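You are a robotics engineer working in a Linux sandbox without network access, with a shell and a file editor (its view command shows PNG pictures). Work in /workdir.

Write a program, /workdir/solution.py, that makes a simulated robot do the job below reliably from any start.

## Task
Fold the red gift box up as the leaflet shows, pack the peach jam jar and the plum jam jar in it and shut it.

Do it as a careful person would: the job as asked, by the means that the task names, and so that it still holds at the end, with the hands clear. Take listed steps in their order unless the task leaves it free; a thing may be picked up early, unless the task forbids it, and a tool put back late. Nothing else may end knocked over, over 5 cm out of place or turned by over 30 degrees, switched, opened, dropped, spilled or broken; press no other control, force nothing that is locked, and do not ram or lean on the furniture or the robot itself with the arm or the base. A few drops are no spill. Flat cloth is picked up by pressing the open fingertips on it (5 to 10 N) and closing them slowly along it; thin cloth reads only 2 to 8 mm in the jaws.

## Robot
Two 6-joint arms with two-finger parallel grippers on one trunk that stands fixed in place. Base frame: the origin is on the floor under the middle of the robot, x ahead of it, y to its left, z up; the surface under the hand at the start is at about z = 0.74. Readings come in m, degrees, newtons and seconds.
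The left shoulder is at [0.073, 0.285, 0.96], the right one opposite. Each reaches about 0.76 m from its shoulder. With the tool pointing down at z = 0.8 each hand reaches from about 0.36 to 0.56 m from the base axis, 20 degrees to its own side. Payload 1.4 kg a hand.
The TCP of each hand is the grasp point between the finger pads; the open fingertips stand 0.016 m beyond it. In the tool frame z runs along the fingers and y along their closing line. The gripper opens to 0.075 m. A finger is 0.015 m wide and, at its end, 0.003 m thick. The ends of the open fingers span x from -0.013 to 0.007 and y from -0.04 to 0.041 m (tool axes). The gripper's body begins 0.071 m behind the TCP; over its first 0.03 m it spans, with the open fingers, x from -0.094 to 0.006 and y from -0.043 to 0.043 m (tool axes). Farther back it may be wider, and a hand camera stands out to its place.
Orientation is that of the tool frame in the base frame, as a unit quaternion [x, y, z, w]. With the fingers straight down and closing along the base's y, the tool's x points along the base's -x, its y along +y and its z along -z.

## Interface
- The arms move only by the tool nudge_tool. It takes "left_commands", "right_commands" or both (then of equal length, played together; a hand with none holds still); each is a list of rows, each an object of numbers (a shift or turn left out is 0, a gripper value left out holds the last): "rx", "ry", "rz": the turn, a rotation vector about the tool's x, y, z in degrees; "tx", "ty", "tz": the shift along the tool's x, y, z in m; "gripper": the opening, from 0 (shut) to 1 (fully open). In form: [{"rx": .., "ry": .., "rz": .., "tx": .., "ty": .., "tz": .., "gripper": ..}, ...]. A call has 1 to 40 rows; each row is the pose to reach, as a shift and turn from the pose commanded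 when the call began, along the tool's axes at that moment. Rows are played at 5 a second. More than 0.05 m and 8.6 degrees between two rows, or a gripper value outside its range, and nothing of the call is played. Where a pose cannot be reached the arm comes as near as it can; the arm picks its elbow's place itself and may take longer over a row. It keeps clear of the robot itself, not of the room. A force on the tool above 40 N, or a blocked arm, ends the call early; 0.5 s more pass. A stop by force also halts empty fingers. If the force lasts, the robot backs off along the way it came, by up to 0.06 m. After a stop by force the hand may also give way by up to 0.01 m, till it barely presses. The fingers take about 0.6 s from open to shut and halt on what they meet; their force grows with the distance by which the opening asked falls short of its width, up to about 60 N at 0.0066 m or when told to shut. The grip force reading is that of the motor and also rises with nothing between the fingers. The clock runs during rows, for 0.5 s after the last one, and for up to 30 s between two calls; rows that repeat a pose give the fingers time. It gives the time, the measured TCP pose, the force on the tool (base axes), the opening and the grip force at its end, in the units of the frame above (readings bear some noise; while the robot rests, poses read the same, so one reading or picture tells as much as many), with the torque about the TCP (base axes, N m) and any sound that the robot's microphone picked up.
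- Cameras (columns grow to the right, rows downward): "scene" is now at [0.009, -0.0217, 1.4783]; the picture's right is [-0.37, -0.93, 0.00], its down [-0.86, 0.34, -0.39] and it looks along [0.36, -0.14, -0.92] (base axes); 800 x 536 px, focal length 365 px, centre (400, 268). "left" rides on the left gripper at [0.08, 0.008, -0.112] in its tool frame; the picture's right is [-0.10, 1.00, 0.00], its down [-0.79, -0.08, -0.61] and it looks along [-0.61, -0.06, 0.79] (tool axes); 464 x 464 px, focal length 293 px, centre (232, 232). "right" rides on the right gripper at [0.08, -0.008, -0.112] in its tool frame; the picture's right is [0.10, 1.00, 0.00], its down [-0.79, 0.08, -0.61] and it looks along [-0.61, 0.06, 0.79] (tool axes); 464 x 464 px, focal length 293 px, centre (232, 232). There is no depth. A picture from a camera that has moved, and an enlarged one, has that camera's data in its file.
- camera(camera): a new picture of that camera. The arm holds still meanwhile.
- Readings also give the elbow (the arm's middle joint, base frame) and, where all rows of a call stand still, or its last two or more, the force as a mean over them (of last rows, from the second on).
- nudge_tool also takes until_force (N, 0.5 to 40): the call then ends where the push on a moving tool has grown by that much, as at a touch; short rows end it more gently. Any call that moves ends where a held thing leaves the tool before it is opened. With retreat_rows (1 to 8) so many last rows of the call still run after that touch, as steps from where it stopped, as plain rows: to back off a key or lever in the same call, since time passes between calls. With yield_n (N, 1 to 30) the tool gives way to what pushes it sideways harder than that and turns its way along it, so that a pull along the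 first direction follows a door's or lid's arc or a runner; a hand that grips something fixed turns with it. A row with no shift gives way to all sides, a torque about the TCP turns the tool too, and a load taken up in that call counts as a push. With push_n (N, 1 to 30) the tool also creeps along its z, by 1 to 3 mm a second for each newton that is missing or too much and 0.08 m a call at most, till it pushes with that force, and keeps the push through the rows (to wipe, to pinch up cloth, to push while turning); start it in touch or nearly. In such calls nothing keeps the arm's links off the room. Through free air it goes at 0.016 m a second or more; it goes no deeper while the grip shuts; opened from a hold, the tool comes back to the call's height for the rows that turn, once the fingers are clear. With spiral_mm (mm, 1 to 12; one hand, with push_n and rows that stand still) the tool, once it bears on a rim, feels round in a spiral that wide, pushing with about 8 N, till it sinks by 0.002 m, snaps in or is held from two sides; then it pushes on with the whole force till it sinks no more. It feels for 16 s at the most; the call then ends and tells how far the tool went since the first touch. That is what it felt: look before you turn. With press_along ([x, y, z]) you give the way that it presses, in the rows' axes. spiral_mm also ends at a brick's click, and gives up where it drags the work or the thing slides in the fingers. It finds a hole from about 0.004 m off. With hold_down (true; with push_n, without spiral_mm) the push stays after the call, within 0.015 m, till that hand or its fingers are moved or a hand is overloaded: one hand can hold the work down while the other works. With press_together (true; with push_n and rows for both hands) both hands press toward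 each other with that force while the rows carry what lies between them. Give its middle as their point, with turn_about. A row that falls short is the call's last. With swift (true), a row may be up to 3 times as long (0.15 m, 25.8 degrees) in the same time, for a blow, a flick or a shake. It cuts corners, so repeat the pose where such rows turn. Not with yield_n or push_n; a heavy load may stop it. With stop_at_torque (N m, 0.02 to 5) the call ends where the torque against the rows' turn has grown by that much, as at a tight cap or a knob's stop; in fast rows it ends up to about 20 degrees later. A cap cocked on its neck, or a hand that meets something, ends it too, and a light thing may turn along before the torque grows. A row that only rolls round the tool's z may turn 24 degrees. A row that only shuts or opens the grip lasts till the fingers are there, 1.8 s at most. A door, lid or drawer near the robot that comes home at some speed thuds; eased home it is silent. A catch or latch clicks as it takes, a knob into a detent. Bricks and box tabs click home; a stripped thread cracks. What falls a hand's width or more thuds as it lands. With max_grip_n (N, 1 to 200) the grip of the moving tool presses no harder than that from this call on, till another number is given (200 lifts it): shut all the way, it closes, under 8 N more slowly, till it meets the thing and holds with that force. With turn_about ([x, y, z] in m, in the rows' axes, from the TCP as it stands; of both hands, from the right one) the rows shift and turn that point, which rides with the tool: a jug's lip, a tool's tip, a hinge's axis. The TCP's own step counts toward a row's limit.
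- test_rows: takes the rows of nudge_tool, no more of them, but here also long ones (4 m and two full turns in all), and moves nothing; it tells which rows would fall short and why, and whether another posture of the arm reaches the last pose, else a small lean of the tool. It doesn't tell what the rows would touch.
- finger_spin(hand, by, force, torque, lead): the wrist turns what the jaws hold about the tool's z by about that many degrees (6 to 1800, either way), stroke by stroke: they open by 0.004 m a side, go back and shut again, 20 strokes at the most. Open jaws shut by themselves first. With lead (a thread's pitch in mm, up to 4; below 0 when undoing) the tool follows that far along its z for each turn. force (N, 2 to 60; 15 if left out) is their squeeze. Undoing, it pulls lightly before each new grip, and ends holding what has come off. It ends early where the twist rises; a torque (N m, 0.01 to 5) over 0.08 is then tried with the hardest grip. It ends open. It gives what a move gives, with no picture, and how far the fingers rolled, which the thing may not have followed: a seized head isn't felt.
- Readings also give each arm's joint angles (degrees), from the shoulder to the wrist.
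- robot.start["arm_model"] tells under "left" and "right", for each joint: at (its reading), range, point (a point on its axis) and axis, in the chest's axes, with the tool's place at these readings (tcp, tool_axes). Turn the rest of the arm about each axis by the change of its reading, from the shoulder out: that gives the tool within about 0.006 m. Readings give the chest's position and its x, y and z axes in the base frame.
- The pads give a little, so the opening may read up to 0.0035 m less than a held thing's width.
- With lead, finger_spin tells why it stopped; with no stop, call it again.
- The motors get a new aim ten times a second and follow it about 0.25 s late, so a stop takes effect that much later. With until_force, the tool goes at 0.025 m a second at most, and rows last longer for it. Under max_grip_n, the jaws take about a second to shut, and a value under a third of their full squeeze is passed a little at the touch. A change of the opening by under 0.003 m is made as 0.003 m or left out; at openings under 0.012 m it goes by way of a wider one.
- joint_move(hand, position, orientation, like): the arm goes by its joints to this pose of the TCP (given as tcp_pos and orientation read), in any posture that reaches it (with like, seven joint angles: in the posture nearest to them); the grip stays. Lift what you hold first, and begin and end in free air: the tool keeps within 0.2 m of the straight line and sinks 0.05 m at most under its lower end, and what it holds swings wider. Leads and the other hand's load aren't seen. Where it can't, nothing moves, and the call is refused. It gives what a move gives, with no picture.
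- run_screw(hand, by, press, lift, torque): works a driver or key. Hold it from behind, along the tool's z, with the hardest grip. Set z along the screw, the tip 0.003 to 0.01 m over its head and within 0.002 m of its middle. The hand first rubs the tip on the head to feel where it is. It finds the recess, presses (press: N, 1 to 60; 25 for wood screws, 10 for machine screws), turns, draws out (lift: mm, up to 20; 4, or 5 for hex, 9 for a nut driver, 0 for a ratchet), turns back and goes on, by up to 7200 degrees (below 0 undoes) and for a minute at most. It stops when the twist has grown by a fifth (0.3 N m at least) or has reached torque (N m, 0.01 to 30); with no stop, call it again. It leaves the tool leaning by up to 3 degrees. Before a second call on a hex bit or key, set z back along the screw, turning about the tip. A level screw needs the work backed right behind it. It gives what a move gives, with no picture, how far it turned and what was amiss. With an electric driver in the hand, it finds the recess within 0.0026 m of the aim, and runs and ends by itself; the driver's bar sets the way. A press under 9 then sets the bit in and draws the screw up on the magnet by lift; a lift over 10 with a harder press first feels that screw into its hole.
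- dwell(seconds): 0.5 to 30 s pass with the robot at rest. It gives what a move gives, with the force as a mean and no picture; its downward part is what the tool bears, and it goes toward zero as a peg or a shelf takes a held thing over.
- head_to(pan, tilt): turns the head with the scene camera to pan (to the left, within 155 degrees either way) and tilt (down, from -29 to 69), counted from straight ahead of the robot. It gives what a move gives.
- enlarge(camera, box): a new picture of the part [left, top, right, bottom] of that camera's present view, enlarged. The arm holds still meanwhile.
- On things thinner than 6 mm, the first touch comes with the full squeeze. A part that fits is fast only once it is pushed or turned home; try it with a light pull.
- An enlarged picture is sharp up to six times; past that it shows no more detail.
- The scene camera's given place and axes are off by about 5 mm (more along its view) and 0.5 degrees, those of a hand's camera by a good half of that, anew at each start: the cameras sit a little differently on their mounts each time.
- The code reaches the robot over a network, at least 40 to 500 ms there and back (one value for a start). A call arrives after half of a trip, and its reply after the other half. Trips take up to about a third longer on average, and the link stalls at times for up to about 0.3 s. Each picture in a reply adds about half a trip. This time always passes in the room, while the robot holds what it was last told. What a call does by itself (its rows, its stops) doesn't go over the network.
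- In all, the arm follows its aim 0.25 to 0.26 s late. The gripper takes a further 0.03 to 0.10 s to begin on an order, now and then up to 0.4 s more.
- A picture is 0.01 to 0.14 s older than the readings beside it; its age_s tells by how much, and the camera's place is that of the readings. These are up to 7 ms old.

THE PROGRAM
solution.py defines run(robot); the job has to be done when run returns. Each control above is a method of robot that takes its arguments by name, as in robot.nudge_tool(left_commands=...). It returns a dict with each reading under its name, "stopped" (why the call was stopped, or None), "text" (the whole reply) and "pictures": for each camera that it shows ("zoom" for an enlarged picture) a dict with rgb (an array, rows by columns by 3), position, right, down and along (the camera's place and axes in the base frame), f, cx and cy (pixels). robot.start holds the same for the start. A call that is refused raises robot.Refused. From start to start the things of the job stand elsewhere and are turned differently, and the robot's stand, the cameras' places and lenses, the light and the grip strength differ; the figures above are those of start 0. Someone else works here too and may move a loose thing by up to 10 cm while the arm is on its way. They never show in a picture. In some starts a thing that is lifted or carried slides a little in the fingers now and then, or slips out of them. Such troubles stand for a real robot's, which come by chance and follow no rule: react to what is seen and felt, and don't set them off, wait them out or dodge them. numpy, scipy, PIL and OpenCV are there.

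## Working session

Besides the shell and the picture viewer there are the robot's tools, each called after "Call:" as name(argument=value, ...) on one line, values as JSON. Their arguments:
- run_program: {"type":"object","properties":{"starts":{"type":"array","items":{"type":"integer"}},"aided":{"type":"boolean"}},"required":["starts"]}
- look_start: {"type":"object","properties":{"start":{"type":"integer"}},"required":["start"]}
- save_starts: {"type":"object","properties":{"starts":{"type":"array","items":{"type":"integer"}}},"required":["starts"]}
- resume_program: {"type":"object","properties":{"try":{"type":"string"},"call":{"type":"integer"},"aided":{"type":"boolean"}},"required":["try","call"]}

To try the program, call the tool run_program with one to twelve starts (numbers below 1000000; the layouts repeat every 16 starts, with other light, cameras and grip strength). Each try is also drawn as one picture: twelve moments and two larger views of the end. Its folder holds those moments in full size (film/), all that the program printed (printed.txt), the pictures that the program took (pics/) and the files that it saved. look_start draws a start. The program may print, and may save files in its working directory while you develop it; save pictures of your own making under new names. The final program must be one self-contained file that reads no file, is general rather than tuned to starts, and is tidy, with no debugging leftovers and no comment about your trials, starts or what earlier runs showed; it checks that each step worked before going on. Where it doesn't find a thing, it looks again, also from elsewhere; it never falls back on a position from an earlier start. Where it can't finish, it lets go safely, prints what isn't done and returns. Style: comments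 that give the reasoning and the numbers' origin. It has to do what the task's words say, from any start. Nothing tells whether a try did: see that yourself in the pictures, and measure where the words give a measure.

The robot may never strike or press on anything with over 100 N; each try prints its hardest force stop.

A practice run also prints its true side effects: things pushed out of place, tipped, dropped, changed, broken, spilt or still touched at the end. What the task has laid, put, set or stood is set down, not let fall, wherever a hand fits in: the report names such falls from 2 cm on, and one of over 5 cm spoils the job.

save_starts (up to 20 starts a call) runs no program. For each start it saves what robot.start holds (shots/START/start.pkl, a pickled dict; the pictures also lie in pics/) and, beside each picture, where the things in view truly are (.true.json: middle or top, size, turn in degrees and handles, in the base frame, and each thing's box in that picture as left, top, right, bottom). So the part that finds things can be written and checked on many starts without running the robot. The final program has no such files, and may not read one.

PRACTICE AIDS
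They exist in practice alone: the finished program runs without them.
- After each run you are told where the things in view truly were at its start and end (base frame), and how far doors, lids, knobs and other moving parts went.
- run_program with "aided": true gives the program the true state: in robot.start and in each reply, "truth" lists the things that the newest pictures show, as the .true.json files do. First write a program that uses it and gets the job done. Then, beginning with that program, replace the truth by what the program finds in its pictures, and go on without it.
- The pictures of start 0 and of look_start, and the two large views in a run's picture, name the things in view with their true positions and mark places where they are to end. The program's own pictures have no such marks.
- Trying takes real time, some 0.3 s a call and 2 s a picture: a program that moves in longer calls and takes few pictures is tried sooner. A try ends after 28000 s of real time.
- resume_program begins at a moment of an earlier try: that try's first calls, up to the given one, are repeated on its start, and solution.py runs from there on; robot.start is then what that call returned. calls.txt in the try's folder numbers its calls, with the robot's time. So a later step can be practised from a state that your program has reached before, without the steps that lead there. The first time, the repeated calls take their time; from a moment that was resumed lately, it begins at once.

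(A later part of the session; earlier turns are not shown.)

```bash
cd /workdir; cat dev/sight.py; cat dev/truth.py
```

```text
# ---------------------------------------------------------------- seeing the box
# The box is found by its silhouette first. Then the model's edges are drawn onto the places where
# the picture's red ends, against the wood or against the brown cut edge of the card.

RED = 0.25       # (R - G) / (R + G): the wood has under 0.17, the card over 0.32
NEAREST = 190    # the robot's plate hides the table up to this x
CELL = 4.0       # of the top view
PLAN = np.dstack([*np.mgrid[0:960:CELL, -680:680:CELL], np.full((240, 340), TABLE + CARD)])
CARRIES = np.eye(len(PANELS), dtype=bool)
for _i in range(1, len(PANELS)):
    CARRIES[:, _i] |= CARRIES[:, PARENT[_i]]


def beyond(uv):
    """How far points, given for each panel, lie outside its outline."""
    return (uv @ SIDES[..., :2].transpose(0, 2, 1) - SIDES[:, None, :, 2]).max(2)


FOLD, CUT, PRINT = range(3)


def edge_samples():
    """Points along the outlines, the tabs' slots and the frame that is printed on the lid.

    Each has its panel, its place, its direction, the direction away from the red, and its kind.
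    """

    def rectangle(u0, u1, v0, v1):
        return np.array([(u0, v0), (u1, v0), (u1, v1), (u0, v1)], float)

    lines = [(i, outline, 1, CUT) for i, outline in enumerate(OUTLINE)]
    lines += [(0, rectangle(84.2, 88.6, 18, 41) * (s, k), -1, CUT) for s in (1, -1) for k in (1, -1)]
    lines += [(PANEL['lid'], rectangle(-71.3 - w, 71.3 + w, 135.2 - w, 223.8 + w), -w, PRINT) for w in (1, -1)]
    rows = []
    for i, outline, sign, kind in lines:
        joined = [j for j in range(len(PANELS)) if PARENT[i] == j or PARENT[j] == i]
        for a, b, side in zip(outline, np.roll(outline, -1, 0), sides_of(outline)):
            count = int(np.linalg.norm(b - a) / 5)
            for p in a + (b - a) * (np.arange(count)[:, None] + 0.5) / count:
                fold = beyond(p[None, None] + side[:2] * sign * 0.8)[joined].min() <= 0
                if PANELS[i][0] != 'front' or abs(p[0]) > 13:   # not at the thumb notch
                    rows.append((i, *p, CARD / 2, *unit(b - a), 0, *side[:2] * sign, 0, FOLD if fold else kind))
    rows = np.array(rows)
    return rows[:, 0].astype(int), rows[:, 1:4], rows[:, 4:7], rows[:, 7:10], rows[:, 10]


EDGE_PANEL, EDGE_POINT, EDGE_ALONG, EDGE_OUT, EDGE_KIND = edge_samples()


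class View:
    """A picture, its camera's axes and place, and the part that the arms' balls leave free."""

    def __init__(self, picture, R, eye, balls=()):
        self.R, self.eye = R, eye
        self.f, self.middle = picture['f'], np.array([picture['cx'], picture['cy']]) - 0.5
        self.rgb = cv2.GaussianBlur(np.array(picture['rgb'], np.float32), (0, 0), 0.7)
        r, g, _ = self.rgb.transpose(2, 0, 1)
        self.red = (r - g) / (r + g + 12)
        self.free = np.pad(np.ones(np.subtract(r.shape, 6), np.float32), 3)
        for middles, radii in balls:
            for px, z, c, radius in zip(*self.project(middles), middles, radii + 9):
                if z > radius and np.abs(px).max() < 9999:
                    size = self.f * radius * np.linalg.norm(c - eye) / z ** 2
                    cv2.circle(self.free, (int(px[0]), int(px[1])), int(size), 0, -1)

    def project(self, points):
        q = (points - self.eye) @ self.R
        return q[..., :2] / np.maximum(q[..., 2:], 1e-3) * self.f + self.middle, q[..., 2]

    def ray(self, px):
        return np.concatenate([(px - self.middle) / self.f, np.ones((*px.shape[:-1], 1))], -1) @ self.R.T

    def sample(self, image, px):
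        px = np.clip(px, -9, 9999).astype(np.float32)
        return cv2.remap(image, px[..., 0], px[..., 1], cv2.INTER_LINEAR) if px.size else px[..., 0]

    def reach(self, box, points):
        """The share of the way to each point after which the line of sight meets the box."""
        R, t = box.frames()
        eye, ray = (self.eye - t[:, None]) @ R, (points - self.eye) @ R
        share = (CARD * (eye[..., 2] > CARD / 2) - eye[..., 2]) / (ray[..., 2] + 1e-9)
        inside = beyond(eye[..., :2] + share[..., None] * ray[..., :2]) < 0
        return np.where(inside & (share > 0), share, np.inf).min(0)

    def edges(self, box):
        """The places where the red should end: panel, point, pixel, direction away from the red, depth.

        A cut edge that faces the camera is a brown stripe, which has such a place on either side.
        """
        R, t = (a[EDGE_PANEL] for a in box.frames())
        p, along, out = ((R @ a[..., None])[..., 0] for a in (EDGE_POINT, EDGE_ALONG, EDGE_OUT))
        sight = self.eye - p - t
        sight /= np.linalg.norm(sight, axis=1)[:, None]
        facing = (sight * R[..., 2]).sum(1)
        near = R[..., 2] * np.sign(facing)[:, None] * CARD / 2
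        p = p + t + near
        px, z = self.project(p)
        stripe = (EDGE_KIND == CUT) & ((sight * out).sum(1) * CARD * self.f > 1.2 * z)
        painted = (EDGE_KIND == PRINT) & (facing < -0.3)
        n = (self.project(p + along)[0] - px)[:, ::-1] * (1, -1)
        away = self.project(p + out - near * stripe[:, None])[0] - px
        n *= (np.sign((away * n).sum(1)) / (np.linalg.norm(n, axis=1) + 1e-9))[:, None]
        ok = (z > 40) & (p[:, 0] > NEAREST) & (self.sample(self.free, px[None])[0] > 0.9)
        ok &= stripe | painted | (EDGE_KIND != PRINT) & (np.abs(facing) > 0.1)
        ok[ok] = self.reach(box, (p - out)[ok]) > 1 - 2 / z[ok]
        outline = ok & ~stripe & ~painted
        ok[outline] = ~self.covered(box, (px + n * 3)[outline])
        twice = ok & stripe
        panel, p = np.r_[EDGE_PANEL[ok], EDGE_PANEL[twice]], np.r_[p[ok], (p - 2 * near)[twice]]
        n, (px, z) = np.r_[n[ok], -n[twice]], self.project(p)
        ok = np.r_[stripe[ok], stripe[twice]]
        ok[ok] = ~self.covered(box, (px - n * 2)[ok])
        return panel[~ok], p[~ok], px[~ok], n[~ok], z[~ok]

    def covered(self, box, px):
        return np.isfinite(self.reach(box, self.eye + self.ray(px)))

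    def offsets(self, px, n, reach):
        """How far along each direction the red ends, at the nearest such place; nan where it doesn't."""
        k = np.arange(-reach - 2, reach + 3)
        line, aside = px[:, None] + n[:, None] * k[:, None], n[:, None, ::-1] * (2, -2)
        red = sum(self.sample(self.red, line + aside * i) for i in (-1, 0, 1)) / 3
        drop = red[:, :-2] - red[:, 2:]
        before, peak, after = drop[:, :-2], drop[:, 1:-1], drop[:, 2:]
        found = (peak >= before) & (peak > after) & (peak > 0.05) & (red[:, :-4] > RED)
        place = k[2:-2] + np.clip((before - after) / np.minimum(before - 2 * peak + after, -1e-6), -1, 1) / 2
        place = np.where(found, place + 0.25, np.inf)   # the brighter wood eats into the red
        best = np.take_along_axis(place, np.abs(place).argmin(1)[:, None], 1)[:, 0]
        return np.where(np.isfinite(best), best, np.nan)

    def plan(self, image):
        """An image of this view laid onto the table, and where that is seen at a steep angle."""
        px, z = self.project(PLAN)
        steep = np.linalg.norm(PLAN - self.eye, axis=2) < 2.6 * (self.eye[2] - TABLE)
        return self.sample(image, px), (self.sample(self.free, px) > 0.9) & (z > 40) & steep & (PLAN[..., 0] > NEAREST)

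    def silhouette(self, box, corner, shape):
        """The box as it shows in a top view of this size, whose first cell lies at corner."""
        image = np.zeros(shape, np.float32)
        corners = box.corners()
        shadow = self.eye + (corners - self.eye) * ((TABLE - self.eye[2]) / (corners[:, 2:] - self.eye[2]))
        cells = np.round((shadow - corner)[:, 1::-1] / CELL * 16).astype(np.int32)
        for part in np.split(cells, np.cumsum([len(o) for o in OUTLINE])[:-1]):
            cv2.fillConvexPoly(image, part, 1, shift=4)
        return image

    @cached_property
    def evidence(self):
        """The top view's cells: 1 where they show red, -1 where not, 0 where they are hidden."""
        red, seen = self.plan(self.red)
        return (np.clip((red - RED) / 0.08, -1, 1) * seen).astype(np.float32)

    def score(self, box):
        """How well a box explains the picture, by its edges and by its silhouette."""
        _, _, px, n, _ = self.edges(box)
        edges = np.nan_to_num(1 - np.abs(self.offsets(px, n, 4)) / 2.5, nan=-1).sum()
        return edges + 0.2 * (self.silhouette(box, PLAN[0, 0], PLAN.shape[:2]) * self.evidence).sum()

    def sweep(self, box, name, angles):
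        """The box with the best of these angles at one crease; of equally good ones the nearest."""
        return max((box.folded({name: a}) for a in angles),
                   key=lambda trial: self.score(trial) - 0.05 * abs(trial[name] - box[name]))

    def search(self, box, far, yaws):
        """The box shifted by up to far and turned so that its silhouette covers the most red."""
        best = -np.inf, box
        for yaw in yaws:
            trial = box.placed(*box.t[:2], box.yaw + yaw)
            score = cv2.filter2D(self.evidence, -1, self.silhouette(trial, box.t - 90 * CELL, (181, 181)),
                                 borderType=cv2.BORDER_CONSTANT)
            away = np.linalg.norm((PLAN - box.t)[..., :2], axis=2) / far
            score = np.where(away < 1, score - 30 * (away ** 2 + (yaw / max(yaws)) ** 2), -np.inf)
            if score.max() > best[0]:
                best = score.max(), trial.placed(*PLAN.reshape(-1, 3)[score.argmax(), :2], trial.yaw)
        return best[1]


def fit(view, prior, sigma, reaches=(12, 8, 5, 3, 2, 2)):
    """The box that suits the view's edges best, its covariance, and which of its edges were found.

    sigma is how far it may lie from the prior: shift, turn and crease angles.
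    """
    box, x, stiff = prior, np.zeros(len(sigma)), np.diag(1 / np.square(sigma))
    for reach in reaches:
        R, t = box.frames()
        axes, hinges = (R @ AXIS[..., None])[..., 0], (R @ HINGE[..., None])[..., 0] + t
        panel, p, px, n, z = view.edges(box)
        d = view.offsets(px, n, reach)
        pull = (np.c_[n * view.f, ((view.middle - px) * n).sum(1)] / z[:, None]) @ view.R.T
        bend = (np.cross(p[:, None] - hinges, pull[:, None]) * axes).sum(2) * CARRIES[:, panel].T
        J = np.c_[pull, np.radians(np.cross(p - box.t, pull)), np.radians(bend[:, 1:])]
        noise = max(0.8, reach / 3)
        weight = np.nan_to_num(1 / (noise ** 2 + d ** 2) / (1 + (d / noise / 3) ** 2)) / 4
        covariance = np.linalg.inv(stiff + J.T @ (J * weight[:, None]))
        x = x + covariance @ (J.T @ (weight * np.nan_to_num(d)) - stiff @ x)
        box = Box(spin(x[3:6]) @ prior.R, prior.t + x[:3], prior.angles + np.r_[0, x[6:]])
    return box, covariance, np.abs(d) < 1.5


def spread(shift, rise, tilt, yaw, crease):
    return np.r_[shift, shift, rise, tilt, tilt, yaw, np.full(len(PANELS) - 1, crease)]


def track(view, box, doubtful):
    """The box as a view shows it, starting from what was expected, and the share of its edges found.

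    The doubtful creases may have any angle; the others are near the expected ones.
    """
    lying = spread(8, 0.2, 0.2, 3, 3)
    box = fit(view, view.search(box, 130, range(-30, 31, 3)), lying)[0]
    for name in doubtful:
        box = view.sweep(box, name, np.arange(-50 if 'ear' in name else -5, 106, 2.5))
    box, _, found = fit(view, box, lying, (8, 5, 3, 2, 2))
    return box.placed(*box.t[:2], box.yaw), found.sum() / (len(found) + 10)


def ratio(a, b):
    return (a - b) / (a + b + 12)


def spot_jar(view, name, around, far):
    """Where a jar stands, within far of a place, and how plainly it shows, from 0 to 1.

    Each lid has a round label, 41 mm wide, orange or purple, inside a gold rim. The jar's side has
    much the same colour, but only on the near side of the lid.
    """
    cell = 1 + far // 150
    k = np.arange(-far - 50, far + 51, cell)
    grid = np.dstack([*np.meshgrid(k, k, indexing='ij'), np.full((len(k), len(k)), JAR_HEIGHT)]) + around
    px, z = view.project(grid)
    r, g, b = view.sample(view.rgb, px).transpose(2, 0, 1)
    red, yellow = ratio(r, g), ratio(g, b)
    if name == 'peach':
        label = np.minimum((red - 0.13) / 0.08, (yellow - 0.16) / 0.12)
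    else:
        label = np.minimum(red / 0.1, -yellow / 0.12)
    label = np.float32(np.clip(label, 0, 1) * (view.sample(view.free, px) > 0.9) * (z > 40))
    offset = np.mgrid[-(48 // cell):48 // cell + 1, -(48 // cell):48 // cell + 1] * cell
    radius, best = np.hypot(*offset), around
    for _ in range(2):
        behind = np.tensordot(level(best - view.eye)[:2], offset, 1) > radius / 2
        disc, rim = radius < 20.5, (radius > 21.5) & (radius < np.where(behind, 44, 26))
        score = cv2.filter2D(label, -1, disc / disc.sum() - rim / rim.sum(), borderType=cv2.BORDER_CONSTANT)
        best = grid.reshape(-1, 3)[score.argmax()] - Z * JAR_HEIGHT
    return best, score.max()


def leaflet_x(view):
    """The least x of the leaflet. Wood, card and jars are warm in colour; the leaflet is not."""
    warm, seen = view.plan(ratio(view.rgb[..., 0], view.rgb[..., 2]))
    x, y = PLAN[..., 0], np.abs(PLAN[..., 1])
    wood = np.median(warm[seen & (np.abs(x - 420) < 120) & (y < 480) & (view.evidence < 0)])
    pale = cv2.morphologyEx(np.uint8(seen & (warm < 0.62 * wood)), cv2.MORPH_OPEN, np.ones((3, 22)))
    return x[(pale > 0) & (x > 450) & (y < 380)].min(initial=800)


# ---------------------------------------------------------------- looking

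def masks(b):
    return [arm.balls(arm.true(arm.q, arm.aim), arm.width) for arm in b.arms.values()]


def scene_view(b):
    picture = b.robot.camera(camera='scene')['pictures']['scene']
    frame = (b.overview.R, b.overview.eye) if b.overview else given_frame(picture)
    b.overview = View(picture, *frame, masks(b))
    return b.overview


def close_up(b, box):
    """An enlarged picture of the box and a hand's width around it."""
    px = b.overview.project(box.corners())[0]
    size = b.overview.red.shape[::-1]
    corners = np.clip([px.min(0) - 18, px.max(0) + 18], 0, size).astype(int)
    picture = b.robot.enlarge(camera='scene', box=corners.ravel().tolist())['pictures']['zoom']
    return View(picture, b.overview.R, b.overview.eye, masks(b))


def hand_view(b, n):
    """A picture of a hand's camera, and the joint readings that go with it."""
    picture = b.robot.camera(camera=n)['pictures'][n]
    q = b.arms[n].reading(picture)
    return View(picture, *b.arms[n].camera(q), masks(b)), q


def look(b, *doubtful):
    """Measures the box. If it fits the picture badly, every crease is doubted and it is sought anew."""
    if b.rehearsing:
        return
    for attempt in range(3):
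        expected = b.box
        b.box, share = track(close_up(b, b.box), b.box, doubtful)
        if share < 0.55:
            doubtful = list(PANEL)[1:]
        elif b.box.apart(expected) < 30:
            return


def confirm(b):
    """Makes sure, just before the first touch, that nobody has moved the box meanwhile."""
    if not b.rehearsing:
        planned = b.box
        seen, share = track(close_up(b, planned), planned, ())
        if seen.apart(planned) > 7 and share > 0.4:
            b.box = seen
            raise Moved('the box has been moved')


def find_jars(b, names):
    """Looks for the jars from above; one that doesn't show there, with both hand cameras too."""
    views = [scene_view(b)]
    for name in names:
        for attempt in range(3):
            if attempt == len(views):
                views.append(hand_view(b, list(SIDE)[attempt - 1])[0])
            place, plain = spot_jar(views[attempt], name, np.array([400, 0, TABLE]), 560)
            if plain > 0.22:
                b.jars = {**b.jars, name: place}
                break
        else:
            raise Failed('the %s jar is not to be seen' % name)


def survey(b):
    """Finds the flat blank, and corrects the scene camera's place so that it lies level on the table."""
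    for tilt in (60, 52, 67):
        b.robot.head_to(pan=0, tilt=tilt)
        b.overview = None
        rough = scene_view(b).search(Box(np.eye(3), (400, 0, TABLE)), 400, range(-180, 180, 6))
        seen, _, found = fit(close_up(b, rough), rough, spread(15, 8, 0.7, 4, 0.01), (20, 12, 8, 5, 3, 2, 2))
        if found.sum() > 120 and found.mean() > 0.6:
            break
    else:
        raise Failed('the blank is not to be seen')
    b.box = seen.placed(*seen.t[:2], seen.yaw)
    view, righting = b.overview, b.box.R @ seen.R.T
    view.R, view.eye = righting @ view.R, b.box.t + righting @ (view.eye - seen.t)
    b.room = leaflet_x(scene_view(b))


# Heading, pitch and lean of the right hand for the pictures by which an arm is calibrated.
POSTURES = ((0, 0, 0), (0, 35, 0), (45, 20, -25), (95, 0, 25), (100, 25, 0), (0, 20, 30),
            (-45, 30, 20), (-90, 30, 0), (-100, 0, -25), (0, 40, -25))


def calibrate(b, postures, margin):
    """Measures each arm's errors: its camera looks at the blank, whose place is known, from all sides."""

    def worth(arm, pose):
        """How much of the blank the camera would have near by, in the part that the hand leaves free."""
        x, y, z = ((b.box.corners() - pose.p - pose.R @ arm.mount[1]) @ pose.R @ arm.mount[0]).T
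        return (1 / z[(np.abs(x) < 0.75 * z) & (y > -0.75 * z) & (y < 0.25 * z)]).sum()

    def shoot(n, pose):
        arm = b.arms[n]
        b.travel(n, pose)
        if b.rehearsing:
            return
        view, q = hand_view(b, n)
        seen, covariance, found = fit(view, view.search(b.box, 70, range(-9, 10, 3)), spread(20, 15, 4, 4, 0.01),
                                      (25, 18, 12, 8, 5, 3, 2, 2))
        if found.sum() > 55 and found.mean() > 0.5:
            # The arm model itself is good to 0.3 mm and 0.07 degrees at the fingertips.
            lever = np.eye(6)
            lever[:3, 3:] = np.radians(np.cross(np.eye(3), b.box.t - pose.p)).T
            covariance = covariance[:6, :6] + lever @ np.diag([0.3 ** 2] * 3 + [0.07 ** 2] * 3) @ lever.T
            arm.shots.append((q, Box(view.R.T @ seen.R, view.R.T @ (seen.t - view.eye)), b.box,
                              np.linalg.inv(np.linalg.cholesky(covariance))))
            arm.calibrate()
        shot(b, n, view, seen, found)

    for n, s in SIDE.items():
        arm = b.arms[n]
        before, kept = b.box, len(arm.shots)
        if kept > min(len(a.shots) for a in b.arms.values()) + 5:
            continue
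        for heading, pitch, lean in postures:
            camera = turn(Z, heading * s) @ -X
            R = turn(camera, lean * s) @ leaning(camera, camera, pitch)
            poses = [Pose((x, y * s, TABLE + z), R) for x in range(240, 481, 60) for y in range(-260, 141, 80)
                     for z in (75, 130)]
            b.margin = margin
            try:
                b.first(shoot, [(n, pose) for pose in sorted(poses, key=lambda pose: -worth(arm, pose))[:40]])
            except (Unfit, Failed):
                continue
            finally:
                b.margin = 0
        b.park(n)
        look(b)
        if b.box.apart(before) > 3:
            del arm.shots[kept:]
            arm.calibrate()
            raise Moved('the blank has been moved')


# ---------------------------------------------------------------- DEV: truth and log
import os, time, pickle, traceback
np.set_printoptions(precision=1, suppress=True, linewidth=200)
LOG=open('log.txt','w'); DRY=False; TRUE={}; ANG={}; FRESH=set(); GAUGE=[np.eye(3),np.zeros(3)]; OVERRIDE=True; CNT=Counter()
def log(*a): print(*a,file=LOG); LOG.flush()
def dump(kind,d):
    CNT[kind]+=1; os.makedirs('data',exist_ok=True); pickle.dump(d,open('data/%s%03d.pkl'%(kind,CNT[kind]),'wb'))
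def trace(b,step,option,why):
    if 'travel' in step.__qualname__ or ('shoot' in step.__qualname__ and not DRY): return
    if not why or (DRY and not b.rehearsing): log('   no' if why else 'FIT',step.__qualname__.replace('.<locals>',''),[o if isinstance(o,str) else np.round(o[:,2] if np.ndim(o)==2 else o,2).tolist() if isinstance(o,(int,float,tuple,np.ndarray,np.number)) else '.' for o in option],why or '')
def spy(b,r):
    extra=[l for l in r.get('text','').split('\n') if l and not l.startswith(('left_','right_','chest','head','t:','left joints','right joints','stops so far'))]
    if extra and 'nudge' not in extra[0] and not r.get('pictures'): log('  TEXT',extra)
def absorb(r):
    FRESH.clear()
    for t in r.get('truth',[]):
        k=t['name'].replace('red gift box ',''); TRUE[k]=t
        if 'now' in t:
            k=k.replace('wall top','top').replace(' wall','').replace('lid wing','wing').replace(' flap',''); ANG[k]=t['now']; FRESH.add(k)
def ab(k): return ''.join(w[0] for w in k.split()).upper() if ' ' in k else k
def angles(): return ' '.join('%s=%.0f'%(ab(k),ANG[k]) for k in sorted(FRESH) if abs(ANG[k])>1.6)
def gauged(t): p=GAUGE[0]@(np.array(t['centre'])*1000)+GAUGE[1]; p[2]=TABLE; return p
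def true_state():
    t=TRUE['red gift box']; return Box(GAUGE[0]@turn(Z,t['yaw']),gauged(t)).folded(ANG)
def show(b,n,tag=''):
    if b.rehearsing or DRY: return
    a=b.arms[n]; L=b.box.R.T; tail=''
    if TRUE: t=true_state(); tail='| %s | box %s %d %s'%(angles(),(L@(t.t-b.box.t))[:2].round(0),round(wrap(t.yaw-b.box.yaw)),TRUE['red gift box']['tilt'])
    log(tag,n[0],'t%.0f'%b.reply['t'],'tip',L@(a.p-b.box.t),'err',L@(a.p-a.aim.p),'F',L@a.force,'w%.1f/%.0f'%(a.width,b.reply[n+'_grip_force']),tail)
def shot(b,n,view,seen,found):
    a=b.arms[n]; log('shot',n[0],'found %d/%d'%(found.sum(),len(found)),'off',(seen.t+seen.R@seen.R.T@(a.p-seen.t)*0+seen.R@b.box.R.T@(a.p-b.box.t)-a.p),rotvec(seen.R@b.box.R.T),'lag',a.q-a.command,'dp',a.p-a.aim.p)
    dump('sag',(n,a.q,a.command))
def jarlog(b,name,place,plain):
    log('jar seen',name,'%.2f'%plain,'vs scene',(place-b.jars[name])[:2],'vs truth',(place-gauged(TRUE[name+' jam jar']))[:2] if TRUE else '')
def trouble(b,where,e): log('TROUBLE',where,repr(e),'t%.0f'%b.reply['t'],[(f.name,f.lineno) for f in traceback.extract_tb(e.__traceback__) if f.name not in('first','work','go','<lambda>')][-5:])
_track=track
def track(view,box,doubtful):
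    got,share=_track(view,box,doubtful); caller=traceback.extract_stack()[-2].name
    est=' '.join('%s=%.0f'%(ab(k),got[k]) for k in PANEL if abs(got[k])>2.5)
    if not TRUE: log('see',caller,'%.2f'%share,got.t[:2],'%.1f'%got.yaw,est); t=None
    else:
        t=true_state(); d={k:got[k]-t[k] for k in FRESH}; worst={ab(k):round(v) for k,v in d.items() if abs(v)>2.5}
        bad=got.apart(t)>5 or (caller=='look' and any(abs(v)>7 for k,v in d.items() if 'top' not in k and 'inner' not in k))
        log('SEE-BAD' if bad else 'see',caller,CNT['look']+1,'%.2f'%share,(got.t-t.t)[:2],'%.1f'%wrap(got.yaw-t.yaw),worst or '')
        if bad and OVERRIDE: got,share=got.placed(*t.t[:2],t.yaw).folded({k:t[k] for k in FRESH}),1
    dump('look',dict(pic=dict(LAST[0],rgb=cv2.imencode('.png',LAST[0]['rgb'])[1]),R=view.R,eye=view.eye,free=cv2.imencode('.png',np.uint8(view.free))[1],prior=(box.R,box.t,box.angles),doubtful=doubtful,true=t and (t.R,t.t,t.angles),fresh=set(FRESH),caller=caller))
    return got,share
LAST=[None]
class Counted:
    def __init__(s,robot,n=0): s._r,s.n,s.start=robot,n,robot.start; s.Refused=getattr(robot,'Refused',KeyError); absorb(robot.start)
    def __getattr__(s,k):
        def f(**kw):
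            r=getattr(s._r,k)(**kw); s.n+=1; absorb(r or {})
            if r and r.get('pictures'): LAST[0]=list(r['pictures'].values())[-1]
            return r
        return f
def startno(): return int(os.getcwd().split('start')[-1]) if 'start' in os.getcwd() else int(os.environ.get('ST',2))
def checkpoint(b,step):
    tag=step if isinstance(step,str) else step[0].__name__+''.join('_'+a for a in step[1:] if isinstance(a,str)) if step else 'done'
    est=' '.join('%s=%.0f'%(ab(k),b.box[k]) for k in PANEL if abs(b.box[k])>2.5)
    if DRY: return log('--',tag,b.box.t[:2].round(0),round(b.box.yaw),est)
    def flat(v): return ('Pose',dict(vars(v),box=None)) if isinstance(v,Pose) else ('Box',v.R,v.t,v.angles) if isinstance(v,Box) else v
    d={k:v for k,v in vars(b).items() if k not in('robot','reply','arms','box','overview','tries')}
    arms={n:dict({k:flat(v) for k,v in vars(a).items()},shots=[tuple(map(flat,s)) for s in a.shots]) for n,a in b.arms.items()}
    tries={(k[0].__name__,*k[1:]):v for k,v in b.tries.items()}; o=b.overview
    os.makedirs('ck',exist_ok=True); pickle.dump((d,arms,flat(b.box),tries,(o.R,o.eye),b.robot.n,TRUE,ANG,GAUGE),open(f'ck/{b.robot.n}.pkl','wb'))
    log('==',tag,'call',b.robot.n,'t%.0f'%b.reply['t'],'cpu%.0f'%time.process_time(),b.box.t[:2].round(0),round(b.box.yaw),est,'| jars',{k:(p-gauged(TRUE[k+' jam jar']))[:2].round(0).tolist() for k,p in b.jars.items() if np.linalg.norm(p-gauged(TRUE[k+' jam jar']))>3.5} if TRUE else '',{k:round(v) for k,v in b.packed.items()} or '')
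def resume(robot,run,call):
    d,arms,box,tries,frame,n,t,a,g=pickle.load(open(f'/workdir/runs/{run}/ck/{call}.pkl','rb'))
    def un(v): return Pose(**v[1]) if isinstance(v,tuple) and isinstance(v[0],str) and v[0]=='Pose' else Box(*v[1:]) if isinstance(v,tuple) and isinstance(v[0],str) and v[0]=='Box' else v
    b=Bot.__new__(Bot); vars(b).update(d); b.robot,b.reply,b.box=Counted(robot,n),robot.start,un(box); TRUE.update(t); ANG.update(a); GAUGE[:]=g; b.arms={}
    for k,st in arms.items(): b.arms[k]=Arm.__new__(Arm); vars(b.arms[k]).update({x:un(v) for x,v in st.items() if x!='shots'},shots=[tuple(map(un,s)) for s in st['shots']])
    b.tries=Counter({(globals()[k[0]],*k[1:]):v for k,v in tries.items() if k[0] in globals()})
    class F: R,eye=frame
    b.overview=F
    if not DRY: scene_view(b)
    return b
def begin(robot):
    b=Bot(Counted(robot)); b.home(); survey(b)
    if TRUE:
        t=true_state(); GAUGE[0]=b.box.R@t.R.T; GAUGE[1]=b.box.t-GAUGE[0]@t.t
        log('survey',(b.box.t-t.t)[:2],'%.1f'%wrap(b.box.yaw-t.yaw),'room',b.room,'vs',[590,780,720,620,720,760,625,670,750,600,740,710,770,720,690,680][startno()%16])
    return b
def run(robot):
    if DRY: return main(robot)
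    try: main(robot)
    except Exception as e:
        log('ERROR',repr(e),[(f.name,f.lineno) for f in traceback.extract_tb(e.__traceback__) if f.name!='first'])
        robot.camera(camera='scene')
```

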